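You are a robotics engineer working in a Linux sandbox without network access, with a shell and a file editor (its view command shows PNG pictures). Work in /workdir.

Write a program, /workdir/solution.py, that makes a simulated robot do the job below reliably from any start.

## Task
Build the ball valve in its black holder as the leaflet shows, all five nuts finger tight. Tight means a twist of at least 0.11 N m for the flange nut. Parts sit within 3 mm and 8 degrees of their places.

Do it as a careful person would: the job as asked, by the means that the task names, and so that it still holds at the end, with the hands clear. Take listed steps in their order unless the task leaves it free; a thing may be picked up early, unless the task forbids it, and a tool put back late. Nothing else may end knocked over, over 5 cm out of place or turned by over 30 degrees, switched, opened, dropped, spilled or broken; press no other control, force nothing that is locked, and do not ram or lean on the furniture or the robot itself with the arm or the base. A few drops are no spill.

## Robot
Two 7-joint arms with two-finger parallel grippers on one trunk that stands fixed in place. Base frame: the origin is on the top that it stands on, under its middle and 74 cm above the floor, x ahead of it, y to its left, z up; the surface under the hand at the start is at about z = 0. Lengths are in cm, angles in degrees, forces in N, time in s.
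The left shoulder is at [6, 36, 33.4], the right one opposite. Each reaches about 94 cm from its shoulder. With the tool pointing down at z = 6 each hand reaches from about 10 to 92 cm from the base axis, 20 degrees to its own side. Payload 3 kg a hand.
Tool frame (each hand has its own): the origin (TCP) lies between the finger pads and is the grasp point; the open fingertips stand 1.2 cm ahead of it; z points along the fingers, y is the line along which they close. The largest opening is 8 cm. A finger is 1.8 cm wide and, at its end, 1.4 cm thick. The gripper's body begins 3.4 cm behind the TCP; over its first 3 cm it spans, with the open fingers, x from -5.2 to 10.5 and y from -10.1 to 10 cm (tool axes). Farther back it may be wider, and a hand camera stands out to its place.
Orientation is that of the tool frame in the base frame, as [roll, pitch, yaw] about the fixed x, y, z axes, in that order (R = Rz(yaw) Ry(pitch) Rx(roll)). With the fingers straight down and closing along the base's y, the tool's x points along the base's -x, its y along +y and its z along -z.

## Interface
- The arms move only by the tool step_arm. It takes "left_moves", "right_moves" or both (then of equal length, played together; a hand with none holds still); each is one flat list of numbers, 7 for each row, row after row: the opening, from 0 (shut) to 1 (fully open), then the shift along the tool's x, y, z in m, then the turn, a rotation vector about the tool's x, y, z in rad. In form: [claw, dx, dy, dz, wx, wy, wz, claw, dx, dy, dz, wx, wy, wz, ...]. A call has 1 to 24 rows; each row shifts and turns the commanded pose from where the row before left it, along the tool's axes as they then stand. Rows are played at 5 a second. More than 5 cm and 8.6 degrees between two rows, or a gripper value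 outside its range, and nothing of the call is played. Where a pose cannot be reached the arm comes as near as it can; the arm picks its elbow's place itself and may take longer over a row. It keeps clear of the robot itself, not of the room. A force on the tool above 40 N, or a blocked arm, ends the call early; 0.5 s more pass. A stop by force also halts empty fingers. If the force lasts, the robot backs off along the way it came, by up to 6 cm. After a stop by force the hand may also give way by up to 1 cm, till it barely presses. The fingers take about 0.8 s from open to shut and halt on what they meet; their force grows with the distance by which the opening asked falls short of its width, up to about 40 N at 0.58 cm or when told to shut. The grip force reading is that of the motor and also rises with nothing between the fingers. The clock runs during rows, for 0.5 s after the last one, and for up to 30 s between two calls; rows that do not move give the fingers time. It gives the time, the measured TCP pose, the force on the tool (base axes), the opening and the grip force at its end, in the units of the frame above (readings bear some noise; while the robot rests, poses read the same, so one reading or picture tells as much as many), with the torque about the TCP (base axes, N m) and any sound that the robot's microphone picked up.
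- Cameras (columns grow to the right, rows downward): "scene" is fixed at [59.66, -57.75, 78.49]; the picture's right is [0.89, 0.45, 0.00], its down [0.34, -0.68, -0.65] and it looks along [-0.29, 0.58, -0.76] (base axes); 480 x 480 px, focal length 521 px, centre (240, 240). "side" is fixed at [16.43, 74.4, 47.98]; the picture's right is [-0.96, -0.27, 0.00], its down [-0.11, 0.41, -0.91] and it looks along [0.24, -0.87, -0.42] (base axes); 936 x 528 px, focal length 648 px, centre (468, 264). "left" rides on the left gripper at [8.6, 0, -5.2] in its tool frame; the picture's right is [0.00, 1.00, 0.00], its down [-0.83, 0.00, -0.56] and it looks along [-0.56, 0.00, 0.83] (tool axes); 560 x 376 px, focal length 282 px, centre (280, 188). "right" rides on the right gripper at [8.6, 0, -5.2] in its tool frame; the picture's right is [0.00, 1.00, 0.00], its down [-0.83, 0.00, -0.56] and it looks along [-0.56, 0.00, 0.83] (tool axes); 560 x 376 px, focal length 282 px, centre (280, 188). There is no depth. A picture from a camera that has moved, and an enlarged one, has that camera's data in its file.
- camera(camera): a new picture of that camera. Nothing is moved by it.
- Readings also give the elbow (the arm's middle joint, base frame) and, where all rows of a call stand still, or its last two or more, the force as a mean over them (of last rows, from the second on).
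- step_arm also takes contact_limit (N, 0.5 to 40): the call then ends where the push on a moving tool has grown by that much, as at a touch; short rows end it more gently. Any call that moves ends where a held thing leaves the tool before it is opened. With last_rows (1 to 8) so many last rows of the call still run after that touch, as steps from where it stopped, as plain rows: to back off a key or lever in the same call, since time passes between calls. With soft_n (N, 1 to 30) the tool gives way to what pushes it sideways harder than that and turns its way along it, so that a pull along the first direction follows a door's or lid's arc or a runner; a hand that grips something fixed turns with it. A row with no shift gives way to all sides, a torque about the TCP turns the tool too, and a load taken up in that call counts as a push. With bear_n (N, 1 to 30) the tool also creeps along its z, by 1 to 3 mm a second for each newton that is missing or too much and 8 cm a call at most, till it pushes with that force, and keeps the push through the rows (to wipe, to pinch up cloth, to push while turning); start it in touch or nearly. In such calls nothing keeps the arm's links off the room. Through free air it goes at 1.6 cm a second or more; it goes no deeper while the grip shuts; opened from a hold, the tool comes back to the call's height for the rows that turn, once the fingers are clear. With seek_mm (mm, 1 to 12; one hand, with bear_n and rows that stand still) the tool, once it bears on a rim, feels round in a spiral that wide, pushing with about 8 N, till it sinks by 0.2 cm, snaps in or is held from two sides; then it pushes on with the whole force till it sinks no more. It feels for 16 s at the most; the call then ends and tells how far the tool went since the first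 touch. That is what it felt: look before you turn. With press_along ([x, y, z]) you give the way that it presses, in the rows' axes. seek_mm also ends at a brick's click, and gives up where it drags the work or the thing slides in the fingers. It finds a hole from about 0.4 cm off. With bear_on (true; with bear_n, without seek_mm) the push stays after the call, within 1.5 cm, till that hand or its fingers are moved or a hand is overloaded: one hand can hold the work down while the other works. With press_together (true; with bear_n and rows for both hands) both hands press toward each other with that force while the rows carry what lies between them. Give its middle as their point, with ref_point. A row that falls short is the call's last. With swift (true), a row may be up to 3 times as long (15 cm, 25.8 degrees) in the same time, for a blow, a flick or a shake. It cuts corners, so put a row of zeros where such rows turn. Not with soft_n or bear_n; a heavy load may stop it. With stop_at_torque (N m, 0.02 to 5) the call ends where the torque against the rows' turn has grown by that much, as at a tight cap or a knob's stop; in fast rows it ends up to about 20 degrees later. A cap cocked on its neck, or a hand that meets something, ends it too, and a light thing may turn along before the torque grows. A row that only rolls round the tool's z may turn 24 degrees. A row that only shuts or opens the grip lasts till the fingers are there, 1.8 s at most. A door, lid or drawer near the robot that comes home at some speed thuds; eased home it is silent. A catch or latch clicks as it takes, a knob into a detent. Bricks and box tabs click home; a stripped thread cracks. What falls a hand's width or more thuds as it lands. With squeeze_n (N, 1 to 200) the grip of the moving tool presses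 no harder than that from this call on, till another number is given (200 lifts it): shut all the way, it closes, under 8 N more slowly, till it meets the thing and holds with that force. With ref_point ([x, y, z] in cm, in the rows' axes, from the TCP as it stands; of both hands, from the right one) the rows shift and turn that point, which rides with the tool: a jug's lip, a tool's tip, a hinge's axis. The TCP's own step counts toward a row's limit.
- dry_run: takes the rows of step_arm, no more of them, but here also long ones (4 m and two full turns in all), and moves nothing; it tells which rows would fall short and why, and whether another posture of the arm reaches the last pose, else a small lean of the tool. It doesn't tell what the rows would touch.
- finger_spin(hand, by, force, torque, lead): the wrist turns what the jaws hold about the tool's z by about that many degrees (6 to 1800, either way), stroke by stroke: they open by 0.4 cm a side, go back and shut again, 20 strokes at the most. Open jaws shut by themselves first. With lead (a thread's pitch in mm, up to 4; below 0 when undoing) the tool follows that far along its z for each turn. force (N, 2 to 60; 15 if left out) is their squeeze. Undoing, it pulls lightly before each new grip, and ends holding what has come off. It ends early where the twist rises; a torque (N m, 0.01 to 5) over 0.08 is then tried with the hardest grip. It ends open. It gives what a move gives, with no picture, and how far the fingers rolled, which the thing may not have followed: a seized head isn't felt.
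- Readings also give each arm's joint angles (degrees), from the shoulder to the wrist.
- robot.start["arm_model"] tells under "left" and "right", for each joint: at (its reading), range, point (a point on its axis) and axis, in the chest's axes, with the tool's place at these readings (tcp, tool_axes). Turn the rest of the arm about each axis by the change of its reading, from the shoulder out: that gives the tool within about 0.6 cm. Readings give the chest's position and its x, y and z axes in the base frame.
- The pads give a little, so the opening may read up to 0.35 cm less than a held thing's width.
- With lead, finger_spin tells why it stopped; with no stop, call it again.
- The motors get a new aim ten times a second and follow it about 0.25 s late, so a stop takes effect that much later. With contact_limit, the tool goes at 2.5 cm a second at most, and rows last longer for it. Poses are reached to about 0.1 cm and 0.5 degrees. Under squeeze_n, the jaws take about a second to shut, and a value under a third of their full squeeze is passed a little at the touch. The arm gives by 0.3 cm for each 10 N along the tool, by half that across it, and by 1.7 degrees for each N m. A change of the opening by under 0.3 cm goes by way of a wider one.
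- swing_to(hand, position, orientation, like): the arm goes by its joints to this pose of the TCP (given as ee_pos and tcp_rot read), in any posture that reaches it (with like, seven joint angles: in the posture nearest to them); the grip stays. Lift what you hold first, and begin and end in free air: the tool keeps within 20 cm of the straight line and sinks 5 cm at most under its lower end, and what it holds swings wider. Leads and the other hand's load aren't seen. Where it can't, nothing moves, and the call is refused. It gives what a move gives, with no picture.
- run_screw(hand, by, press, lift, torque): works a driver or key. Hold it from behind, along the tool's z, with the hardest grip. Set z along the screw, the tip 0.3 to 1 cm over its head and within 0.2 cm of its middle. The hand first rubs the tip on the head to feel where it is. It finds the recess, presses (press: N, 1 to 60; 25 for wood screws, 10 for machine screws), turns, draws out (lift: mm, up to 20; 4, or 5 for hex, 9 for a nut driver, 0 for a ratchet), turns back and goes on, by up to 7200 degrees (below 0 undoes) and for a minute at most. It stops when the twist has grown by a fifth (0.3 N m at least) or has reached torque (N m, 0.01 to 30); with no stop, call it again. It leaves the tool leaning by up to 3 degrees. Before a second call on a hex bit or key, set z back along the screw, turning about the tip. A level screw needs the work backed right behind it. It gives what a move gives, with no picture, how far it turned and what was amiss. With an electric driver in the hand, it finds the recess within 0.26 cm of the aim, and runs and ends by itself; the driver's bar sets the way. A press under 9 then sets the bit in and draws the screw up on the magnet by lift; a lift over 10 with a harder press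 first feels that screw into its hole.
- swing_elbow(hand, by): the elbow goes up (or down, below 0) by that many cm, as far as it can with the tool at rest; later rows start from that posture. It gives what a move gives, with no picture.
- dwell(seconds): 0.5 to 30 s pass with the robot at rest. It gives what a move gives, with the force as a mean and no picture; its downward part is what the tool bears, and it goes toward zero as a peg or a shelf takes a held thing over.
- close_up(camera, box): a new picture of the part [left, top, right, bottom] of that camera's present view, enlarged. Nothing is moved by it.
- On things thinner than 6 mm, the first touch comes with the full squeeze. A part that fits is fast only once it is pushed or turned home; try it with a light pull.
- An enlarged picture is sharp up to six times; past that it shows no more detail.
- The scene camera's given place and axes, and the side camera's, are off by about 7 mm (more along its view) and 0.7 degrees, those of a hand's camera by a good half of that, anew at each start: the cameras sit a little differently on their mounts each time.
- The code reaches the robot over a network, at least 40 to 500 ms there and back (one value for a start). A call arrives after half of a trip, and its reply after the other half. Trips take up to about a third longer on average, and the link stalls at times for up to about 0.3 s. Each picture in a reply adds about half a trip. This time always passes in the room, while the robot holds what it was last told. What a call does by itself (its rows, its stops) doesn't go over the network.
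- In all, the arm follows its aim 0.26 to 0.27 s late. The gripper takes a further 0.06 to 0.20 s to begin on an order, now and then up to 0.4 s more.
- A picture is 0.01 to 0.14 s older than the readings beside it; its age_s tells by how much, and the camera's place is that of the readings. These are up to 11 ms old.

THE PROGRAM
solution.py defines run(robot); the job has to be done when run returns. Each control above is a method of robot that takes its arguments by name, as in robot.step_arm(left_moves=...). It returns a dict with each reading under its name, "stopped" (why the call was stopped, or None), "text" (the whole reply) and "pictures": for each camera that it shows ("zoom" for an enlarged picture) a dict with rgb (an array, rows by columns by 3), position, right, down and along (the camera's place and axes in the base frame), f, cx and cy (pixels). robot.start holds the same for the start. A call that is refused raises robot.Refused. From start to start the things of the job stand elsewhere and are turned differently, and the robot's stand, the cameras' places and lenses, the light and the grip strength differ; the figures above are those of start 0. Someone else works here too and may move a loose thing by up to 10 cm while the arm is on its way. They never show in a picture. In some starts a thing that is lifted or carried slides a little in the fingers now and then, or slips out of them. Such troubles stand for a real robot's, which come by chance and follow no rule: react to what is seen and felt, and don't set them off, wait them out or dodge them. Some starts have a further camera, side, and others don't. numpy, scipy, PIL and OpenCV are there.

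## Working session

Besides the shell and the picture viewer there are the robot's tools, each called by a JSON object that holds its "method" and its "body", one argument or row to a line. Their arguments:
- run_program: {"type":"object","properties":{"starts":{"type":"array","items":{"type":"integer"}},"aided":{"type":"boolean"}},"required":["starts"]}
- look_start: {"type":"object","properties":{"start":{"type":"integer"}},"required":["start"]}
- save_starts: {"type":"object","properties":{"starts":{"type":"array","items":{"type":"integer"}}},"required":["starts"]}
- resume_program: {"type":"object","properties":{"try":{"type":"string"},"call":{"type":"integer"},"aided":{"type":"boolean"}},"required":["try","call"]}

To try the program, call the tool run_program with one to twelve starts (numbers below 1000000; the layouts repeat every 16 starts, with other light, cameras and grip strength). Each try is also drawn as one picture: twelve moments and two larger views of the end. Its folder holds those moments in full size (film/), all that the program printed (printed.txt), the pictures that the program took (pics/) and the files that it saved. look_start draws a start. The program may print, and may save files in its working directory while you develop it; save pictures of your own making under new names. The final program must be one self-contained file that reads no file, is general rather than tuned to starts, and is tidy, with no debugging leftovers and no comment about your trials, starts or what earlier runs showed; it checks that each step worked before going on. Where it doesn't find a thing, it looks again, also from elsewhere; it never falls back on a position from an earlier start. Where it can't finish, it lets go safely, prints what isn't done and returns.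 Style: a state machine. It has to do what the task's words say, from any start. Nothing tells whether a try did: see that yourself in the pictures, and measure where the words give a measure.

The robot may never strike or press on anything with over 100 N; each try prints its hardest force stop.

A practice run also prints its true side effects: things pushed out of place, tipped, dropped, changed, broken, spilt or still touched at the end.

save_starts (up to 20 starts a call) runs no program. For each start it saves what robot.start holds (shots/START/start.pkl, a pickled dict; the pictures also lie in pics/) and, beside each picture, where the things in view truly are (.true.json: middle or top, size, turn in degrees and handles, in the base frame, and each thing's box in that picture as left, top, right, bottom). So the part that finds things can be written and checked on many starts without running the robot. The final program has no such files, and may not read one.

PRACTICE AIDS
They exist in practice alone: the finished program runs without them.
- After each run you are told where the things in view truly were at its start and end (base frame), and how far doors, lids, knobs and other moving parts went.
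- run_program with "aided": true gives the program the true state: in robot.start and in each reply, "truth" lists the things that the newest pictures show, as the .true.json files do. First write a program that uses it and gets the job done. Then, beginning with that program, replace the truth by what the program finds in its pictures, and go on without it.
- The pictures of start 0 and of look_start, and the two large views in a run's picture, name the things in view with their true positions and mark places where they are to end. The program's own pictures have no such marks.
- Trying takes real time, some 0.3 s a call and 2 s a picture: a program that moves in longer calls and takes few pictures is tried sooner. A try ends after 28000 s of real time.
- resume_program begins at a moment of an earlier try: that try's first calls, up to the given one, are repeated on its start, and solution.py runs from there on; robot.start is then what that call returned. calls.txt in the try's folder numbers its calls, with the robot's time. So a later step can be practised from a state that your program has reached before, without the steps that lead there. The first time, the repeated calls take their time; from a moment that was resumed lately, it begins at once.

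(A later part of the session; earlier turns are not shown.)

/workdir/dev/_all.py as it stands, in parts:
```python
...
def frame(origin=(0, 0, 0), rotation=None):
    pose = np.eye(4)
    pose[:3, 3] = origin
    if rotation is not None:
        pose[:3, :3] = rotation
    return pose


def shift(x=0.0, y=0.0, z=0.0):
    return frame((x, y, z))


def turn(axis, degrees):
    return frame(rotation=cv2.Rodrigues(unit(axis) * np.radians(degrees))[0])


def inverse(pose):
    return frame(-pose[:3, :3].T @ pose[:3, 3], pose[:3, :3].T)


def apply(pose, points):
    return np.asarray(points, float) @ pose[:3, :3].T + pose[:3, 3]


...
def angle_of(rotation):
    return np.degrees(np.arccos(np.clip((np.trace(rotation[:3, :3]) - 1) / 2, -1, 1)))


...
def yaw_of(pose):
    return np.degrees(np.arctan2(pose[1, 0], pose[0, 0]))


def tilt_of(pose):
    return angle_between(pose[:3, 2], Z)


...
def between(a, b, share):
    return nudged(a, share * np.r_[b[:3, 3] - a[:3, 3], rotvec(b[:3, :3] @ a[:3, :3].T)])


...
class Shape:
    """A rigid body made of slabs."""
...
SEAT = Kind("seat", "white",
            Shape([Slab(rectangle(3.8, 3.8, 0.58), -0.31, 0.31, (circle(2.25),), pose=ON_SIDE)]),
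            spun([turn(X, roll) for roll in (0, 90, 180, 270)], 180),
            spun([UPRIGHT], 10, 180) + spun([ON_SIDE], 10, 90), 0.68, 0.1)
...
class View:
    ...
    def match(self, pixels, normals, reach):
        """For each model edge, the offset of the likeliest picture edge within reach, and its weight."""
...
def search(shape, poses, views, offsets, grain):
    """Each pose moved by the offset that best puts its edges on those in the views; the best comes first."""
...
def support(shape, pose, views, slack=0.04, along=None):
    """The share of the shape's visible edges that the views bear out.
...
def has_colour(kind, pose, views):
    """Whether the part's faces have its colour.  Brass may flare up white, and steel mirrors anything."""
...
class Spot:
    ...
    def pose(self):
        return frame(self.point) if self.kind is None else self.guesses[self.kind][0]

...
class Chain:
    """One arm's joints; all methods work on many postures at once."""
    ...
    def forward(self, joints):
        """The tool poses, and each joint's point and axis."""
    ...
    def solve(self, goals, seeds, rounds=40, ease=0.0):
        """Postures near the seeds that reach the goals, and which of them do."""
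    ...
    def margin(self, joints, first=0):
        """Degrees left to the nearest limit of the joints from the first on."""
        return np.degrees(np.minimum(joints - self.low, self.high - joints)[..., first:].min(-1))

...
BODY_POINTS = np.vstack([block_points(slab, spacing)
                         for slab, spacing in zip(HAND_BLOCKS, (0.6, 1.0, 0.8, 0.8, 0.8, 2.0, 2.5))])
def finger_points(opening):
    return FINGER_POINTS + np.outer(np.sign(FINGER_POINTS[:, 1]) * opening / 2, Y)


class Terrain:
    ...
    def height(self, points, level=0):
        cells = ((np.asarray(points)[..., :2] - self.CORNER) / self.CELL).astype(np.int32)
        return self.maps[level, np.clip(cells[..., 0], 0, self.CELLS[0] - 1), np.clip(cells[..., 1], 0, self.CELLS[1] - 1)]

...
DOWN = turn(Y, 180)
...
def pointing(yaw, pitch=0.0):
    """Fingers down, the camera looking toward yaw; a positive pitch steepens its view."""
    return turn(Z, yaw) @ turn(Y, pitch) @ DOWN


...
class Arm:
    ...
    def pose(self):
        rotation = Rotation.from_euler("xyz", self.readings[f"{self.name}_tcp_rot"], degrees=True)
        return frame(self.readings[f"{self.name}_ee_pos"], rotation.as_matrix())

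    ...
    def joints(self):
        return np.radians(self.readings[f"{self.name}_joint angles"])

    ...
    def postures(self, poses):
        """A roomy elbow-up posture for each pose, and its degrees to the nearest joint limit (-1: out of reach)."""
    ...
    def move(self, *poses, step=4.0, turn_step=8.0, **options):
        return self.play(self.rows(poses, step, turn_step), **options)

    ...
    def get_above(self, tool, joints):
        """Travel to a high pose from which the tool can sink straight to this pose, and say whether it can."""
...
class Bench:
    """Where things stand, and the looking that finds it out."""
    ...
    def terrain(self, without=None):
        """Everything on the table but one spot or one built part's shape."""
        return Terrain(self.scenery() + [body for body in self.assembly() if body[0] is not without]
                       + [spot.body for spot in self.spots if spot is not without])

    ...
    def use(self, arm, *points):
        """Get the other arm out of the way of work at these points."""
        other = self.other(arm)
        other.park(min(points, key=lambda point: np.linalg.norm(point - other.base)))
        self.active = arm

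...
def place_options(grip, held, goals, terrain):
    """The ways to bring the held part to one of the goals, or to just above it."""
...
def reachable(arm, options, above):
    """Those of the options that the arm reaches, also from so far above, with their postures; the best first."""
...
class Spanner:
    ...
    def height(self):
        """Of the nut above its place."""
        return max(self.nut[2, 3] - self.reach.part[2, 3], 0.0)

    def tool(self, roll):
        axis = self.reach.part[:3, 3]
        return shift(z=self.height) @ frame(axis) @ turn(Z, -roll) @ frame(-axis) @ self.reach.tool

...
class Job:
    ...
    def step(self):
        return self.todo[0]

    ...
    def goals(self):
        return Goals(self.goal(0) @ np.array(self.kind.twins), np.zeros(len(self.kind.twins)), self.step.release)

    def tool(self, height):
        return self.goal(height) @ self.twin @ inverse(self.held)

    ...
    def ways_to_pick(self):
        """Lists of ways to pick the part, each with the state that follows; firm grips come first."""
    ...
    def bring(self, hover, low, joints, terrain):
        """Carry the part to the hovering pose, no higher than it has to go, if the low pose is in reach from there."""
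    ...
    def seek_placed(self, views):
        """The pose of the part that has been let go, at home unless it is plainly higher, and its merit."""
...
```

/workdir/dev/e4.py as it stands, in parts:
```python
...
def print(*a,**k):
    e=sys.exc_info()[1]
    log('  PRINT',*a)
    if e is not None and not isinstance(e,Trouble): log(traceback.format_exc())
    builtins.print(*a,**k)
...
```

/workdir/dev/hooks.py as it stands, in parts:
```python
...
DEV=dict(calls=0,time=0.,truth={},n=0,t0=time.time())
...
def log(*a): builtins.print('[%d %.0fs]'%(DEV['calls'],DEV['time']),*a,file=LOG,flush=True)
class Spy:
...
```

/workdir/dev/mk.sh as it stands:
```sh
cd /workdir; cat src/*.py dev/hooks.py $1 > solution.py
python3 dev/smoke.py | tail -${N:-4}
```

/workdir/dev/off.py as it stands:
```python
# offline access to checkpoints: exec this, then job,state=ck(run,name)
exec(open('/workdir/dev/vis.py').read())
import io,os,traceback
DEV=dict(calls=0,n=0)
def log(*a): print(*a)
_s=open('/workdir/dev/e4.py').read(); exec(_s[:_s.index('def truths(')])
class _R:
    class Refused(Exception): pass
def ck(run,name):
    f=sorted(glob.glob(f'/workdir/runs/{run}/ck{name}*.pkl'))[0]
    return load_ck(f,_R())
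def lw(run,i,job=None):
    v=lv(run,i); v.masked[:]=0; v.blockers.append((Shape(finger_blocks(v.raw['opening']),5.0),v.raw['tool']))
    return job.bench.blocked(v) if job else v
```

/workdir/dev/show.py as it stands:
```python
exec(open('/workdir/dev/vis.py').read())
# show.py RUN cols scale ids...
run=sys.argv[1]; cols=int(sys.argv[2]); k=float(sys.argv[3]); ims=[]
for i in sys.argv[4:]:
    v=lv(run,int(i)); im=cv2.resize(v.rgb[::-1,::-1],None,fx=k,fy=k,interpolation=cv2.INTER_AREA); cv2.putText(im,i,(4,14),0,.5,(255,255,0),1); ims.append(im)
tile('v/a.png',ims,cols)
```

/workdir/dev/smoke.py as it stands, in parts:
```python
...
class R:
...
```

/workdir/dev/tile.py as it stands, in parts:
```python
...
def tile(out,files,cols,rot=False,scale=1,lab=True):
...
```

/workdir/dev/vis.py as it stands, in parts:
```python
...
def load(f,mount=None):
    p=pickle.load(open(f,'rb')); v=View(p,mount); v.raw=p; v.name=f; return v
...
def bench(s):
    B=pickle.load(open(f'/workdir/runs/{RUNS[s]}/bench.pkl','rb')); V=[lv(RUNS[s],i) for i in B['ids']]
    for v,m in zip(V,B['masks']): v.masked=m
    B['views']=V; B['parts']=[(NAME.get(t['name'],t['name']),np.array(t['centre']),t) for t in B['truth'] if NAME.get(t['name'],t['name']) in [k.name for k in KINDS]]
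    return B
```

```bash
cd /workdir && export OMP_NUM_THREADS=1 && python3 - <<'E'
exec(open('/workdir/dev/off.py').read())
for c in ('0285','0366'):
    j,_=ck('019_start1',c); b=j.bench
    O,_=next(j.ways_to_pick())
    print(c,j.spot.point, [a.base for a in b.arms])
    for o in O:
        other=b.other(o.arm); T=o.raised
        pts=apply(T,[(0,0,0),(0,10,-6),(0,-10,-6),(10,0,-6),(0,0,-15),(0,0,-21)])
        P=o.arm.chain.forward(o.joints[None])[1][0]
        print(o.arm.name,'cost %.2f'%o.cost,'z',T[:3,2].round(2),'d',np.linalg.norm((pts-other.base)[:,:2],axis=1).round(0),'joints d',np.linalg.norm((P-other.base)[3:,:2],axis=1).round(0),'z',P[3:,2].round(0),'pole',np.linalg.norm(P[3:,:2],axis=1).round(0))
j,_=ck('019_start1','0303'); b=j.bench; t=b.terrain()
O=place_options(j.grip,j.held,j.goals(),t); print(len(O)); R=reachable(j.arm,O,j.step.entry+3); print([(round(o.cost,2),np.degrees(o.joints).round()) for o in R], np.degrees(j.arm.joints).round())
E
sed -n 300,306p runs/019_start1/calls.txt | cut -c1-200
```

```text
0285 [ 24.132 -24.813   1.568] [array([ 6.  , 36.01,  0.  ]), array([  6.  , -35.99,   0.  ])]
left cost 0.93 z [ 0.17  0.01 -0.99] d [21. 11. 30. 20. 19. 18.] joints d [48. 25. 25. 19.] z [52. 25. 25. 14.] pole [18. 26. 26. 33.]
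left cost 1.09 z [ 0.09 -0.15 -0.99] d [21. 27. 19. 30. 21. 21.] joints d [48. 27. 27. 21.] z [53. 23. 23. 14.] pole [18. 25. 25. 33.]
left cost 1.20 z [ 0.    0.04 -1.  ] d [21. 16. 29. 29. 21. 20.] joints d [48. 25. 25. 21.] z [52. 25. 25. 14.] pole [19. 28. 28. 35.]
left cost 1.27 z [ 0.17  0.01 -0.99] d [21. 30. 10. 23. 19. 18.] joints d [47. 24. 24. 19.] z [53. 25. 25. 14.] pole [16. 26. 26. 33.]
left cost 1.32 z [-0. -0. -1.] d [21. 27. 18. 13. 21. 21.] joints d [47. 25. 25. 21.] z [52. 25. 25. 14.] pole [18. 27. 27. 34.]
left cost 1.79 z [ 0.41 -0.23 -0.88] d [21. 10. 30. 22. 19. 18.] joints d [46. 27. 27. 19.] z [53. 23. 23. 13.] pole [14. 24. 24. 30.]
0366 [ 17.092 -28.964   0.61 ] [array([ 6.  , 36.01,  0.  ]), array([  6.  , -35.99,   0.  ])]
left cost 1.64 z [-0.17 -0.04 -0.98] d [13. 15. 20. 24. 16. 17.] joints d [46. 20. 20. 15.] z [49. 22. 22. 11.] pole [17. 27. 27. 34.]
left cost 2.47 z [-0.15 -0.48 -0.87] d [13. 23. 13. 23. 20. 22.] joints d [48. 25. 25. 17.] z [49. 17. 17. 10.] pole [22. 19. 19. 30.]
left cost 2.62 z [-0.63 -0.14 -0.77] d [13. 22. 17. 10. 23. 27.] joints d [47. 25. 25. 20.] z [47. 21. 21.  9.] pole [22. 32. 32. 36.]
left cost 2.72 z [-0.15 -0.48 -0.87] d [13. 13. 23. 10. 20. 22.] joints d [50. 29. 29. 17.] z [47. 15. 15. 10.] pole [25. 24. 24. 30.]
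left cost 2.94 z [-0.61  0.19 -0.77] d [13. 24. 13. 11. 21. 24.] joints d [45. 23. 23. 18.] z [41. 22. 22.  9.] pole [20. 38. 38. 39.]
left cost 2.99 z [-0.47 -0.43 -0.77] d [13. 19. 21. 10. 23. 27.] joints d [49. 24. 24. 20.] z [49. 21. 21.  9.] pole [22. 26. 26. 33.]
2
[(np.float64(0.44), array([ 35.,   4.,   7., 158.,  32.,  16., -94.]))] [  63.   36.   11.  106.  -11.   42. -112.]
300 648.2 s step_arm
301 650.0 s step_arm
302 651.1 s step_arm
303 651.5 s close_up
304 653.5 s dry_run
305 658.4 s step_arm
306 659.1 s dry_run
```

```bash
cd /workdir
cat > dev/e7.py <<'E'
import re
def run(robot):
    spy=Spy(robot); out=[]
    try:
        b=Bench(spy,[]); L,R=b.arms; rng=np.random.default_rng(1)
        for name,centre,phis,hover in (('other',R.base,(10,110),(28,-15,22)),('pole',np.zeros(3),(-70,110),(22,5,22)),('own',L.base,(-110,10),(34,20,22))):
            b.use(L,np.array([17.,-29,0]) if name=='other' else np.array([10.,-10,0]))
            for yaw0 in (-150,-90,-30,30,90,150):
                P=frame(hover)@pointing(yaw0); (q,),(m,)=L.postures(P[None])
                if m<10 or not L.get_above(P,q): log('no',name,yaw0,m); continue
                L.move(P); n=0
                for _ in range(200):
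                    phi=np.radians(rng.uniform(*phis)); d=np.array([np.cos(phi),np.sin(phi),0])
                    a=phi+np.radians(rng.uniform(-70,70)); lean=rng.uniform(0,45)
                    T=frame(centre+d*8+[0,0,rng.uniform(1,5) if rng.random()<.7 else rng.uniform(5,14)])@turn([-np.sin(a),np.cos(a),0],lean)@pointing(yaw0+rng.uniform(-35,35))
                    T0=frame(d*20)@T
                    Q,ok=L.chain.solve(np.array([T0,frame(d*8)@T]),np.tile(L.joints,(2,1)))
                    if not ok.all() or L.chain.margin(Q).min()<3: continue
                    rows=np.array(L.rows([T0,T],1e3,1e3)); t=robot.dry_run(left_moves=rows.ravel().tolist())['text']
                    out.append(dict(name=name,T0=T0,T=T,text=t,q=L.joints,qr=R.joints)); n+=1
                    if n>=(30 if name=='other' else 14): break
                log(name,yaw0,n,'real %.0f'%(time.time()-DEV['t0']))
                pickle.dump((out,robot.start['arm_model']),open('dry.pkl','wb'))
                if time.time()-DEV['t0']>900: return
    except Exception: log(traceback.format_exc()); builtins.print('CRASH see log')
E
cat dev/smoke.py | head -30; sh dev/mk.sh dev/e7.py
```

```text
import pickle,os,tempfile
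src=open('/workdir/solution.py').read(); os.chdir(tempfile.mkdtemp())
G={'__name__':'solution'}
import sys,types; m=types.ModuleType('solution'); sys.modules['solution']=m; exec(compile(src,'solution.py','exec'),m.__dict__)
class R:
    class Refused(Exception): pass
    start=pickle.load(open('/workdir/shots/0/start.pkl','rb'))
    def __getattr__(s,n):
        def f(**k): raise RuntimeError('smoke '+n)
        return f
m.run(R())
if os.path.exists('log.txt'): print(open('log.txt').read()[-300:])
                ^^^^^^^^^^^^^^^^^^^^^^^^^^^^^^
RuntimeError: smoke swing_to
```

{"method": "run_program", "body": {
  "starts": [0]
}}

```text
start 0: the program ran to its end; ended at 95 s after 264 calls; force stops 0; side effects: none; picture: runs/021_start0/film.png
truly, at the start (base frame, cm): valve seat middle [29.5, 17.5, 2.7], turned -90.0 degrees; valve seat middle [29.5, 24.0, 2.7], turned -90.0 degrees; valve ball middle [22.2, 5.1, 5.8], turned 38.0 degrees; thrust washer middle [37.0, 17.5, 1.8], turned -90.0 degrees; bonnet gasket middle [41.9, 25.3, 1.5], turned -91.0 degrees; valve bonnet middle [9.1, -20.8, 1.6], turned -77.0 degrees; packing ring middle [45.0, 2.1, 0.4], turned -151.0 degrees; gland bush middle [16.8, -23.5, 0.6], turned -166.0 degrees; valve lever middle [36.1, -20.2, 1.6], turned -101.0 degrees; steel washer middle [43.5, 17.5, 1.7], turned -90.0 degrees; flange nut middle [18.3, -0.9, 0.6], turned -80.0 degrees; flange nut middle [35.0, -9.3, 0.6], turned 123.0 degrees; flange nut middle [62.0, -22.3, 0.6], turned -164.0 degrees; flange nut middle [44.1, -5.6, 0.6], turned -36.0 degrees; flange nut middle [39.2, -35.1, 1.4], turned -19.0 degrees; leaflet middle [62.1, 5.6, 13.3], turned -96.0 degrees
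truly, at the end (base frame, cm): valve seat middle [29.5, 17.5, 2.7], turned -90.0 degrees; valve seat middle [29.5, 24.0, 2.7], turned -90.0 degrees; valve ball middle [22.2, 5.1, 5.8], turned 38.0 degrees; thrust washer middle [37.0, 17.5, 1.8], turned -90.0 degrees; bonnet gasket middle [41.9, 25.3, 1.5], turned -91.0 degrees; valve bonnet middle [9.1, -20.8, 1.6], turned -77.0 degrees; packing ring middle [45.0, 2.1, 0.4], turned -151.0 degrees; gland bush middle [16.8, -23.5, 0.6], turned -166.0 degrees; valve lever middle [36.1, -20.2, 1.6], turned -101.0 degrees; steel washer middle [43.5, 17.5, 1.7], turned -90.0 degrees; flange nut middle [18.3, -0.9, 0.6], turned -80.0 degrees; flange nut middle [35.0, -9.3, 0.6], turned 123.0 degrees; flange nut middle [62.0, -22.3, 0.6], turned -164.0 degrees; flange nut middle [44.1, -5.6, 0.6], turned -36.0 degrees; flange nut middle [39.2, -35.1, 1.4], turned -19.0 degrees; ball valve housing middle [36.0, 1.0, 5.0], turned -90.0 degrees
```

```bash
cd /workdir && export OMP_NUM_THREADS=1 && cut -c1-100 runs/021_start0/log.txt | tail -22 && cat > dev/dry1.py <<'E'
exec(open('/workdir/dev/off.py').read())
import re,collections
out,am=pickle.load(open('runs/021_start0/dry.pkl','rb'))
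print(collections.Counter((o['name'],re.sub(r'[-0-9.]+','',o['text'].split(';')[0])[:90]) for o in out))
print(out[0]['text'],out[5]['text'],sep='\n'); print(np.degrees(out[0]['qr']))
E
python3 dev/dry1.py
```

```text
[6 14s] other -150 30 real 20
[10 22s] other -90 30 real 35
[14 31s] other -30 30 real 52
[18 39s] other 30 30 real 67
[18 39s] no other 90 8.12930831338961
[22 52s] other 150 30 real 85
[28 64s] pole -150 14 real 95
[32 70s] pole -90 14 real 104
[36 76s] pole -30 14 real 112
[40 83s] pole 30 14 real 118
[40 83s] no pole 90 8.83701016939
[44 94s] pole 150 14 real 128
[44 94s] no own -150 6.963225993926878
[44 94s] no own -90 6.969126260820652
[44 94s] no own -30 6.979451919378277
[44 94s] no own 30 6.993404227004531
[44 94s] no own 90 7.3451844198707645
[44 94s] no own 150 6.963386742651125
Counter({('other', "left hand would fall short: row  (row : the arm would meet the robot's body"): 120, ('pole', 'every row is in reach'): 29, ('pole', "left hand would fall short: row  (row : the arm would meet the robot's body"): 24, ('other', "left hand would fall short: row ,  (row : the arm would meet the robot's body"): 23, ('pole', "left hand would fall short: row ,  (row : the arm would meet the robot's body"): 15, ('other', 'left hand would fall short: row  (row : the arm would meet the other arm'): 7, ('pole', 'left hand would fall short: row ,  (row : the arm would meet the other arm'): 2})
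left hand would fall short: row 2 (row 2: the arm would meet the robot's body; short by 7.7 cm and 0.0 degrees; no clear posture reaches the last pose from here)
left hand would fall short: row 2 (row 2: the arm would meet the robot's body; short by 5.0 cm and 0.0 degrees; no clear posture reaches the last pose from here)
[-141.     0.1   -6.5   54.8   -0.1  125.1   -0.1]
```

```bash
cd /workdir && export OMP_NUM_THREADS=1 && cat > dev/dry1.py <<'E'
exec(open('/workdir/dev/off.py').read())
import re,collections
out,am=pickle.load(open('runs/021_start0/dry.pkl','rb'))
ch=Chain(am['left'],shift(z=33.4)); D=[]
for o in out:
    m=re.search(r"row (\d): the arm would meet the ([a-z' ]*); short by ([0-9.]+)",o['text'])
    if m and m[1]=='2':
        B=between(o['T'],o['T0'],float(m[3])/20); q=ch.solve(B[None],o['q'][None])[0]
        D.append((o['name'],m[2],B,ch.forward(q)[1][0],q[0]))
pickle.dump(D,open('/tmp/D.pkl','wb'))
# spheres on hand
S=np.array([(0,0,0),(0,7,-7),(0,-7,-7),(9,0,-6.5),(0,0,-12),(0,0,-21)],float)
for name,c in (('other',(6,-36)),('pole',(0,0))):
    rows=[]
    for n,w,B,P,q in D:
        if n!=name: continue
        pts=np.vstack([apply(B,S),P[5:6]]); r=np.linalg.norm(pts[:,:2]-c,axis=1)
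        bp=apply(B,np.vstack([BODY_POINTS[BODY_POINTS[:,2]>-16.1],finger_points(8)])); rb=np.linalg.norm(bp[:,:2]-c,axis=1); k=np.argmin(rb)
        rows.append(np.r_[rb[k],bp[k,2],np.degrees(np.arctan2(*(bp[k,:2]-c)[::-1])),r,pts[5,2],w!="robot's body"])
    rows=np.array(rows); rows=rows[np.argsort(rows[:,0])]
    print(name,len(rows),'rmin z phi | tcp h+ h- cam w12 w21 j6 | zw other'); 
    for r in rows[::max(1,len(rows)//26)]: print(' '.join('%5.1f'%x for x in r))
E
python3 dev/dry1.py
```

```text
other 127 rmin z phi | tcp h+ h- cam w12 w21 j6 | zw other
  5.4  27.3  72.4  15.6  21.4  11.8  23.0  15.9  16.1  24.8  33.1   1.0
  6.5  23.6  35.7  15.2  21.1  12.8  23.6  16.6  17.6  22.3  28.4   0.0
  7.0  29.2  23.7  15.8  21.0  14.0  10.0  17.0  18.0  24.2  33.7   1.0
  7.5  18.6  59.8  16.7  11.9  25.1  18.6  19.6  21.8  29.7  33.0   1.0
  8.1  26.0  24.6  14.5  21.2  13.2  23.7  17.6  19.9  22.5  29.0   0.0
  8.4  17.6  94.5  18.2  12.8  25.3  17.0  19.3  20.2  28.8  31.2   0.0
  8.6  18.5  29.1  15.0  15.0  20.0  24.6  17.3  19.1  26.4  21.9   0.0
  8.8  19.4  43.1  14.0  20.6  13.8  23.7  17.6  20.3  23.8  22.0   0.0
  9.0  20.4  43.8  14.1  20.4  14.1  23.9  17.6  20.2  23.6  23.1   0.0
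  9.2  17.4  33.5  14.1  13.4  21.3  12.2  19.1  23.3  20.5  24.1   0.0
  9.3  10.0  -6.3  15.3  23.6  13.7  14.8  20.1  23.8  24.8  22.6   0.0
  9.3  16.5  10.4  18.9  23.7  16.4  12.6  19.3  19.6  23.9  22.3   0.0
  9.4  16.7  67.0  15.2  18.2  16.7  24.8  16.5  17.6  25.6  21.9   0.0
  9.5  14.6  23.9  19.6  26.7  13.8  18.7  20.4  21.1  26.4  28.7   0.0
  9.5  10.4  47.8  16.9  13.9  23.9  24.7  19.3  21.2  28.6  23.7   0.0
  9.6  12.2  80.7  16.9  22.7  19.1  12.3  22.0  25.9  31.0  22.3   0.0
  9.6  14.4  82.5  18.2  26.9  14.2  24.3  22.0  24.9  32.8  27.7   0.0
  9.7   9.2  25.5  17.6  26.6  14.5  19.4  22.4  25.9  27.8  21.3   0.0
  9.7   9.9  10.6  19.6  27.0  14.0  19.3  20.9  21.9  23.2  23.6   0.0
  9.8  14.9  25.2  19.2  27.3  14.2  24.0  21.8  24.2  27.6  28.9   0.0
  9.8  10.9  44.4  16.1  25.8  14.9  23.3  23.1  28.4  27.9  19.1   0.0
  9.9   9.2  50.0  19.9  14.0  27.3  19.7  21.0  22.0  28.3  22.9   0.0
  9.9   9.0  36.3  18.1  14.5  27.1  24.1  22.7  26.2  29.8  21.1   0.0
 10.0   9.9  60.3  20.5  27.4  13.8  24.1  20.5  20.5  29.0  24.9   0.0
 10.1  13.2  27.3  18.9  27.5  14.5  21.1  22.6  26.3  26.9  24.3   0.0
 10.1  11.6  58.2  20.2  14.1  27.5  24.6  21.1  21.8  29.6  25.8   0.0
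 10.1  13.8  52.8  13.3  20.9  14.0  23.6  19.2  23.9  24.0  20.4   0.0
 10.2  12.5  66.0  16.0  23.0  14.7  12.4  19.7  23.1  25.0  21.6   0.0
 10.4   8.1  48.9  19.8  14.1  27.8  22.1  21.8  23.5  31.8  23.2   0.0
 10.4   8.8  43.5  20.5  22.0  23.1  12.6  22.3  23.9  27.4  22.7   0.0
 10.5   6.4  34.7  21.1  20.7  24.0  12.7  21.4  21.6  23.4  22.2   0.0
 10.6  12.9  31.2  13.8  20.0  15.6  24.0  18.7  22.7  25.2  24.8   0.0
pole 24 rmin z phi | tcp h+ h- cam w12 w21 j6 | zw other
  0.3  19.1 159.2   9.6  15.9   6.7   7.8  10.2  10.7  14.2  24.5   0.0
  0.3  19.8  70.7   9.0  15.4   7.2  17.4  10.4  11.4  12.0  24.6   0.0
  1.2  17.2   8.1  10.5   7.4  16.9   8.4  11.4  12.3  10.2  22.2   0.0
  1.7  10.5 -67.9  10.3  18.2   6.2  11.3  13.1  15.5   7.7  21.9   0.0
  1.8  17.2  28.3  10.0   6.2  16.5  17.2  10.6  11.2  14.2  22.7   0.0
  1.9  10.2 -11.4  10.9  19.4   6.1  16.3  14.3  17.4  13.9  23.4   0.0
  1.9  12.1   4.6  11.4  19.1   6.5  17.6  13.3  14.7  12.0  25.3   0.0
  2.1  13.6  52.0  11.1  14.9  11.2   3.8  11.2  11.3  12.0  26.3   0.0
  2.4   9.3 -19.1  11.4   6.8  19.8  13.9  14.4  16.6  10.1  23.7   0.0
  2.4   8.6  32.1  11.6  16.1  13.6   5.0  14.5  16.9   8.7  21.5   0.0
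  2.5   8.9 -27.5  11.4  19.7   7.0  13.6  14.4  16.6  11.9  23.3   0.0
  2.8  18.9 -80.3   9.2  16.7   7.0  17.7  11.9  14.0   9.0  22.4   0.0
  2.8  17.9   4.3   8.9   9.1  14.5   4.5  10.5  11.8   8.4  22.6   0.0
  2.9   7.9  42.5  13.1  20.2   6.7  14.2  13.5  13.9  16.5  22.6   0.0
  3.0  14.5  18.1   9.9  15.4  10.2   4.8  12.1  14.0  10.0  24.2   0.0
  3.1   7.2  28.7  12.1   7.0  20.6  16.5  15.0  17.4  16.1  21.4   0.0
  3.2  21.3   4.9  10.6   7.6  17.8  18.2  12.8  14.9  13.0  24.6   0.0
  3.3  11.7  -1.8  11.0  16.3  11.3   5.3  13.2  15.1  11.1  21.5   0.0
  3.3  21.1   2.8   9.1  16.7   8.0  18.1  12.6  15.2   9.8  23.8   0.0
  3.4   6.9  21.7  14.1  17.0  14.5   5.7  14.2  14.3  16.7  22.9   0.0
  3.6  12.0  41.4  10.4  20.0   8.6  17.3  16.9  22.0  14.6  20.7   0.0
  3.8  13.0  28.3   9.1   8.1  17.6  10.5  14.7  19.1  14.0  20.5   0.0
  5.0   5.2  55.5   8.6  16.7   8.7  18.2  13.4  17.1  10.0  24.0   0.0
  5.2   2.3  15.9   9.9  10.0  18.7  18.7  15.9  20.9  14.9  18.9   0.0
```

```bash
cd /workdir && export OMP_NUM_THREADS=1 && python3 - <<'E'
exec(open('/workdir/dev/off.py').read())
j0,_=ck('019_start1','0303'); j,_=ck('019_start1','0305')
print(j.bench.holder[:3,3],yaw_of(j.bench.holder))
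print('from',j0.arm.pose[:3,3],np.degrees(j0.arm.joints).round()); print('to',j.arm.pose[:3,3],np.degrees(j.arm.joints).round(),j.arm.aim[:3,3]); H=j.tool(j.step.entry+1.3); print('hover',H[:3,3],angle_of(inverse(H)@j.arm.pose))
print(j.arm.readings['text'][:900])
print(np.degrees([j.arm.chain.low,j.arm.chain.high]).round())
# replay plan
a=j0.arm; P=[]
a.can_move=lambda *p:(P.extend(p),False)[1]; a.get_above=lambda *x:False; j0.bench.use=lambda *x:None; j0.check_grip=lambda:None
j0.bring(H,j.tool(j.placing.lift),j.placing.joints,j0.bench.terrain())
for p in P: print(p[:3,3].round(1),round(yaw_of(p@DOWN)),end=' | ')
print(len(a.rows(P[:-1]+[H],4.0)))
E
```

```text
[36.045 11.02   0.   ] -90.01348020613882
from [ 23.66 -24.7    8.58] [  63.   36.   11.  106.  -11.   42. -112.]
to [35.72 11.01 17.77] [ 40. -12.  -1. 160.  18.  30. -82.] [35.72 11.01 17.77]
hover [36.015 10.944 17.952] 0.4248455387238435
time: 658.4
left_ee_pos: [35.72, 11.01, 17.77]
left_tcp_rot: [180.0, 9.8, 74.6]
left_contact_force: [-0.8, 0.1, -3.6]
left_wrist_torque: [0.02, -0.03, -0.02]
left_opening: 2.8
left_grasp_force: 21.0
left_joint angles: [39.9, -12.1, -1.2, 159.8, 17.9, 29.5, -82.0]
left_elbow: [7.15, 35.35, 65.86]
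right_ee_pos: [-31.28, -58.94, 73.11]
right_tcp_rot: [180.0, 0.0, 31.4]
right_contact_force: [0.8, -0.5, -0.8]
right_wrist_torque: [0.01, 0.02, -0.03]
right_opening: 3.0
right_grasp_force: 0.1
right_joint angles: [-142.1, 0.0, -6.3, 54.9, 0.0, 125.1, 0.2]
right_elbow: [-1.26, -40.24, 64.89]
left joints allow a turn about the tool's z of: [180.0, -210.0]
chest position: [-0.0, 0.01, 33.41]
chest axes: [[1.0, 0.0, 0.0], [0.0, 1.0, 0.0], [0.0, 0.0, 1.0]]
[[-164.  -99. -164.    6. -164.  -33. -209.]
 [ 164.   99.  164.  174.  164.  179.  119.]]
[ 23.8 -24.8   8.8] 168 | [ 25.5 -22.8   8.8] 173 | [ 27.2 -20.7   8.8] 178 | [ 28.7 -18.6   8.8] -176 | [ 30.2 -16.4   8.8] -171 | [ 31.5 -14.1   8.8] -165 | [ 32.7 -11.7   8.8] -159 | [33.7 -9.2  8.8] -153 | [34.6 -6.7  8.8] -147 | [35.3 -4.2  8.8] -141 | [35.9 -1.6 11.9] -135 | [36.2  0.9 14.1] -129 | [36.4  3.5 18.5] -123 | [36.4  6.  18.5] -117 | [36.3  8.5 18.5] -111 | [36.  10.9 18. ] -105 | [36. 11. 10.] -105 | 19
```

```bash
cd /workdir && grep -h " placed \[" runs/019_start*/log.txt runs/017_start*/log.txt -H | sed 's/runs\///; s/\/log.txt//; s/  */ /g' | cut -c1-170 | head -70; python3 dev/show.py 019_start12 3 0.8 40 41 42 43 44
```

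```text
019_start1:[129 279s] placed [37, 38] [-1.9 0.1 4.59] yaw -0.0 tilt 1.7 h 0.59 merit 0.68 | seat [-1.9 -0. 4. ] y0 t0
019_start1:[132 284s] placed [37, 38, 39] [-1.9 -0. 4.05] yaw -0.7 tilt 1.0 h 0.05 merit 0.86 | seat [-1.9 -0. 4. ] y0 t0
019_start1:[168 352s] placed [46, 47] [1.86 0.04 4.03] yaw -0.2 tilt 0.4 h 0.03 merit 0.75 | seat [ 1.9 -0. 4. ] y0 t0
019_start1:[171 358s] placed [46, 47, 48] [ 1.86 -0.02 3.93] yaw -0.3 tilt 0.6 h -0.07 merit 0.76 | seat [ 1.9 -0. 4. ] y0 t0
019_start1:[212 454s] placed [54, 55] [ 0.05 -0.04 4.02] yaw 0.3 tilt 0.1 h 0.02 merit 1.31 | ball [ 0. -0. 7.4] y0 t0
019_start1:[242 510s] placed [62, 63] [0.05 0.05 5.99] yaw -0.0 tilt 0.3 h -0.01 merit 0.95 | thrust [ 0.1 -0. 6. ] y36 t0
019_start1:[276 584s] placed [69, 70] [ 0.06 -0.03 6.41] yaw -0.2 tilt 0.9 h 0.01 merit 1.10 | gasket [ 0. -0. 6.4] y0 t0
019_start1:[356 795s] placed [84, 85] [0.03 0.07 7.31] yaw 0.0 tilt 0.7 h 0.01 merit 1.16 | bonnet [0.1 0.1 8.1] y0 t0
019_start1:[459 1034s] placed [93, 94] [3.52 1.93 8.88] yaw 0.3 tilt 2.1 h 0.90 merit 1.12 | nut [3.5 1.9 8.8] y-90 t0
019_start1:[1000 1752s] placed [125, 126] [3.51 1.86 8.03] yaw 32.0 tilt 0.7 h 0.05 merit 1.18 | nut [3.5 1.9 8. ] y-117 t0
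019_start1:[1664 2525s] placed [157, 158] [3.51 1.85 8. ] yaw 25.9 tilt 0.6 h 0.02 merit 1.22 | nut [3.5 1.9 8. ] y-122 t0
019_start11:[189 432s] placed [70, 71] [-1.89 0.06 4.02] yaw -0.2 tilt 1.3 h 0.02 merit 0.65 | seat [-1.9 0. 4. ] y0 t0
019_start11:[192 437s] placed [70, 71, 72] [-1.88 0.06 3.97] yaw -0.2 tilt 1.2 h -0.03 merit 1.06 | seat [-1.9 0. 4. ] y0 t0
019_start11:[218 488s] placed [78, 79] [ 1.86 -0.02 4. ] yaw 0.2 tilt 0.6 h 0.00 merit 0.73 | seat [1.9 0. 4. ] y0 t0
019_start11:[221 493s] placed [78, 79, 80] [ 1.86 -0.04 3.94] yaw 0.2 tilt 0.6 h -0.06 merit 0.73 | seat [1.9 0. 4. ] y0 t0
019_start12:[119 252s] placed [40, 41] [-1.92 0.05 4.02] yaw -0.1 tilt 0.4 h 0.02 merit 0.63 | seat [-1.9 -0. 4. ] y0 t0
019_start12:[122 257s] placed [40, 41, 42] [-1.9 -0.08 3.94] yaw 0.3 tilt 1.0 h -0.06 merit 0.59 | seat [-1.9 -0. 4. ] y0 t0
019_start12:[124 261s] placed [40, 41, 42, 43] [-1.89 -0.07 3.96] yaw -0.3 tilt 1.5 h -0.04 merit 0.56 | seat [-1.9 -0. 4. ] y0 t0
019_start12:[126 264s] placed [40, 41, 42, 43, 44] [-1.89 -0.07 3.96] yaw -0.2 tilt 1.5 h -0.04 merit 0.58 | seat [-1.9 -0. 4. ] y0 t0
019_start8:[122 237s] placed [38, 39] [-1.95 0.08 4.8 ] yaw -0.3 tilt 0.1 h 0.80 merit 0.70 | seat [-1.9 -0. 4. ] y0 t0
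019_start8:[125 242s] placed [38, 39, 40] [-1.84 -0.01 4. ] yaw -0.5 tilt 1.0 h -0.00 merit 1.07 | seat [-1.9 -0. 4. ] y0 t0
019_start8:[156 294s] placed [47, 48] [ 1.86 -0.03 4.02] yaw -0.1 tilt 0.4 h 0.02 merit 0.65 | seat [ 1.9 -0. 4. ] y0 t0
019_start8:[159 299s] placed [47, 48, 49] [ 1.86 -0.03 3.92] yaw 0.0 tilt 0.1 h -0.08 merit 0.66 | seat [ 1.9 -0. 4. ] y0 t0
019_start8:[161 304s] placed [47, 48, 49, 50] [ 1.87 -0.03 4.04] yaw -0.7 tilt 0.5 h 0.04 merit 0.89 | seat [ 1.9 -0. 4. ] y0 t0
019_start8:[194 379s] placed [56, 57] [0.02 0.01 4.01] yaw -0.4 tilt 0.3 h 0.01 merit 1.21 | ball [-0. -0. 7.4] y0 t0
019_start8:[225 437s] placed [64, 65] [ 0.02 -0.05 6.02] yaw 0.0 tilt 0.1 h 0.02 merit 0.90 | thrust [-0. -0. 6.] y14 t0
019_start8:[282 556s] placed [75, 76] [-0. 0.04 6.38] yaw 0.2 tilt 0.9 h -0.02 merit 0.49 | gasket [-0.1 -0. 7.7] y179 t16
019_start8:[286 563s] placed [75, 76, 77] [-0. 0.03 6.34] yaw -0.1 tilt 0.9 h -0.06 merit 0.52 | gasket [-0.1 -0. 7.7] y179 t16
019_start8:[288 566s] placed [75, 76, 77, 78] [0.01 0.04 6.34] yaw 0.2 tilt 0.7 h -0.06 merit 0.53 | gasket [-0.1 -0. 7.7] y179 t16
019_start8:[290 575s] placed [75, 76, 77, 78, 79] [0.02 0.05 6.33] yaw 0.7 tilt 1.3 h -0.07 merit 0.53 | gasket [-0.1 -0. 7.7] y179 t16
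017_start0:[130 239s] placed [46, 47] [-1.89 0.03 4. ] yaw -0.7 tilt 0.5 h 0.00 merit 0.63 | seat [-1.9 -0. 4. ] y0 t0
017_start0:[133 245s] placed [46, 47, 48] [-1.89 0.04 3.97] yaw -0.4 tilt 0.9 h -0.03 merit 1.09 | seat [-1.9 -0. 4. ] y0 t0
017_start4:[119 216s] placed [41, 42] [-1.87 0.02 4.01] yaw 0.2 tilt 0.6 h 0.01 merit 0.63 | seat [-1.9 -0. 4. ] y1 t0
017_start4:[123 222s] placed [41, 42, 43] [-1.87 -0.08 3.96] yaw 0.7 tilt 1.1 h -0.04 merit 1.11 | seat [-1.9 -0. 4. ] y1 t0
017_start4:[150 258s] placed [50, 51] [ 1.87 -0.06 4.02] yaw -0.4 tilt 0.8 h 0.02 merit 0.61 | seat [ 1.9 -0. 4. ] y0 t0
017_start4:[153 262s] placed [50, 51, 52] [1.88 0.1 3.8 ] yaw -0.2 tilt 1.3 h -0.20 merit 0.66 | seat [ 1.9 -0. 4. ] y0 t0
017_start4:[155 266s] placed [50, 51, 52, 53] [ 1.87 -0.01 3.98] yaw -0.4 tilt 0.2 h -0.02 merit 0.87 | seat [ 1.9 -0. 4. ] y0 t0
017_start4:[187 326s] placed [61, 62] [ 0.03 -0.06 3.99] yaw 0.5 tilt 0.1 h -0.01 merit 1.25 | ball [-0. -0.1 7.4] y-179 t0
017_start4:[220 380s] placed [70, 71] [ 0.05 -0.07 5.98] yaw 0.0 tilt 0.6 h -0.02 merit 0.87 | thrust [-0. -0.1 6. ] y15 t0
017_start4:[250 425s] placed [78, 79] [0.04 0.05 6.44] yaw 0.1 tilt 0.6 h 0.04 merit 1.10 | gasket [0.1 0.1 6.4] y0 t0
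017_start4:[283 475s] placed [87, 88] [-0.04 -0.02 7.31] yaw -0.1 tilt 0.8 h 0.01 merit 1.11 | bonnet [-0. -0. 8.1] y-179 t0
017_start4:[312 519s] placed [95, 96] [3.51 1.86 8.73] yaw 0.5 tilt 3.5 h 0.75 merit 1.20 | nut [3.5 1.9 8.8] y150 t0
017_start4:[419 737s] placed [110, 111] [-3.59 -1.87 8.82] yaw -0.9 tilt 0.6 h 0.84 merit 1.29 | nut [-3.5 -1.9 8.8] y30 t0
017_start4:[512 923s] placed [126, 127] [ 3.45 -1.91 8.87] yaw 57.2 tilt 0.3 h 0.89 merit 1.20 | nut [ 3.5 -1.9 8.8] y-149 t0
017_start4:[622 1135s] placed [142, 143] [-3.55 1.88 8.81] yaw 1.0 tilt 2.3 h 0.83 merit 1.25 | nut [-3.5 1.9 8.8] y-89 t0
017_start4:[744 1370s] placed [161, 162] [ 0.03 -0.04 8.87] yaw 0.0 tilt 0.1 h -0.00 merit 0.74 | packin [-0. -0. 8.8] y-91 t0
017_start4:[747 1375s] placed [161, 162, 163] [-0. 0.01 8.79] yaw 0.0 tilt 0.1 h -0.08 merit 0.79 | packin [-0. -0. 8.8] y-91 t0
017_start4:[749 1379s] placed [161, 162, 163, 164] [0. 0.03 8.79] yaw -0.0 tilt 0.1 h -0.08 merit 0.75 | packin [-0. -0. 8.8] y-91 t0
017_start4:[751 1382s] placed [161, 162, 163, 164, 165] [0.01 0.03 8.8 ] yaw 0.0 tilt 0.1 h -0.07 merit 0.75 | packin [-0. -0. 8.8] y-91 t0
017_start4:[788 1437s] placed [173, 174] [0.07 0.02 9.91] yaw 0.0 tilt 1.3 h 0.01 merit 0.91 | gland [-0. -0. 9.9] y131 t0
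017_start4:[817 1476s] placed [182, 183] [ 7.3 0.59 11. ] yaw 4.9 tilt 3.1 h 0.29 merit 0.37 | lever [ 5. -0. 10.6] y0 t7
017_start4:[820 1480s] placed [182, 183, 184] [ 7.4 0. 10.75] yaw 0.3 tilt 2.9 h 0.01 merit 0.89 | lever [ 5. -0. 10.6] y0 t7
017_start4:[848 1512s] placed [192, 193] [ 0.18 -0.07 11.71] yaw -0.0 tilt 0.1 h 0.01 merit 0.89 | steel [ 0.2 -0. 11.8] y-14 t7
017_start4:[877 1548s] placed [201, 202] [ 0.15 0.07 13.34] yaw -1.6 tilt 1.3 h 0.94 merit 1.19 | nut [ 0.1 -0. 13.1] y148 t0
017_start9:[112 198s] placed [38, 39] [-1.9 -0.02 4. ] yaw -0.0 tilt 0.9 h 0.00 merit 0.68 | seat [-1.9 0. 4. ] y0 t0
017_start9:[115 202s] placed [38, 39, 40] [-1.81 -0.06 4.02] yaw -0.1 tilt 1.1 h 0.02 merit 1.07 | seat [-1.9 0. 4. ] y0 t0
017_start9:[142 238s] placed [47, 48] [1.81 0.02 3.98] yaw 0.4 tilt 1.5 h -0.02 merit 1.09 | seat [1.9 0.1 4. ] y0 t0
017_start9:[234 453s] placed [79, 80] [0.02 0.06 4.01] yaw 0.3 tilt 0.7 h 0.01 merit 1.19 | ball [-0. 0.1 7.4] y-179 t0
017_start9:[267 504s] placed [88, 89] [0.03 0.01 6.02] yaw -0.0 tilt 0.2 h 0.02 merit 0.89 | thrust [-0. 0.1 6. ] y-32 t0
```

View /workdir/v/a.png

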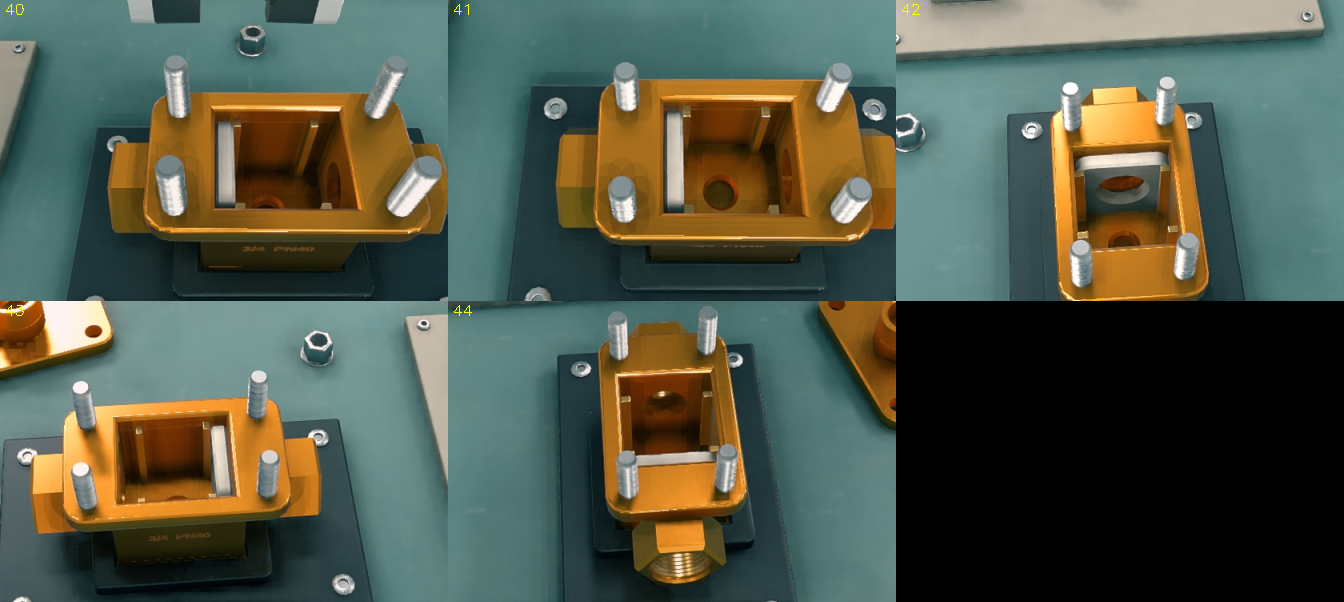

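```bash
cd /workdir && export OMP_NUM_THREADS=1 && cat > dev/insp.py <<'E'
exec(open('/workdir/dev/off.py').read())
import re
def cases(runs):
    for run in runs:
        L=open(f'/workdir/runs/{run}/log.txt').read().split('\n'); last=None
        for i,l in enumerate(L):
            m=re.match(r'\[(\d+) \d+s\] CHECK',l)
            if m: last='%04d_check'%int(m[1])
            m=re.search(r'placed (\[[0-9, ]*\]).*\| (.*)',l)
            if m and last: yield run,last,eval(m[1]),m[2]
if __name__=='__main__':
  for run,c,ids,t in cases(sys.argv[2:]):
    if sys.argv[1] not in t: continue
    j,_=ck(run,c); V=[lw(run,i,j) for i in ids]; P,w=j.seek_placed(V); K=j.kind
    s='%s %s h %.2f tilt %.0f merit %.2f sup %.2f col %d'%(run,ids,j.height(P),tilt_of(P),w,support(K.shape,P,V)/K.clarity,has_colour(K,P,V))
    if K is SEAT and not j.bench.built:
        j.todo.pop(0); P,w=j.seek_placed(V); s+=' | empty: h %.2f merit %.2f col %d'%(j.height(P),w,has_colour(K,P,V))
    print(s)
E
python3 dev/insp.py seat 019_start1 019_start8 019_start11 019_start12
```

```text
019_start1 [37, 38] h 0.59 tilt 2 merit 0.68 sup 1.13 col 0 | empty: h 0.03 merit 0.43 col 0
019_start1 [37, 38, 39] h 0.05 tilt 1 merit 0.86 sup 0.86 col 1 | empty: h 0.03 merit 0.41 col 0
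019_start1 [46, 47] h 0.03 tilt 0 merit 0.75 sup 1.25 col 0
019_start1 [46, 47, 48] h -0.07 tilt 1 merit 0.76 sup 1.26 col 0
019_start8 [38, 39] h 0.80 tilt 0 merit 0.70 sup 1.16 col 0 | empty: h 0.03 merit 0.39 col 0
019_start8 [38, 39, 40] h -0.00 tilt 1 merit 1.07 sup 1.07 col 1 | empty: h 0.02 merit 0.37 col 0
019_start8 [47, 48] h 0.02 tilt 0 merit 0.65 sup 1.08 col 0
019_start8 [47, 48, 49] h -0.08 tilt 0 merit 0.66 sup 1.09 col 0
019_start8 [47, 48, 49, 50] h 0.04 tilt 1 merit 0.89 sup 0.89 col 1
019_start11 [70, 71] h 0.02 tilt 1 merit 0.65 sup 1.09 col 0 | empty: h 0.03 merit 0.43 col 0
019_start11 [70, 71, 72] h -0.03 tilt 1 merit 1.06 sup 1.06 col 1 | empty: h 0.03 merit 0.40 col 0
019_start11 [78, 79] h 0.00 tilt 1 merit 0.73 sup 1.22 col 0
019_start11 [78, 79, 80] h -0.06 tilt 1 merit 0.73 sup 1.22 col 0
019_start12 [40, 41] h 0.02 tilt 0 merit 0.63 sup 1.06 col 0 | empty: h 0.02 merit 0.36 col 0
019_start12 [40, 41, 42] h 0.09 tilt 3 merit 0.90 sup 0.90 col 1 | empty: h 0.02 merit 0.35 col 0
019_start12 [40, 41, 42, 43] h 0.09 tilt 3 merit 0.87 sup 0.87 col 1 | empty: h 0.04 merit 0.33 col 0
019_start12 [40, 41, 42, 43, 44] h -0.04 tilt 1 merit 0.58 sup 0.96 col 0 | empty: h 0.01 merit 0.28 col 0
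```

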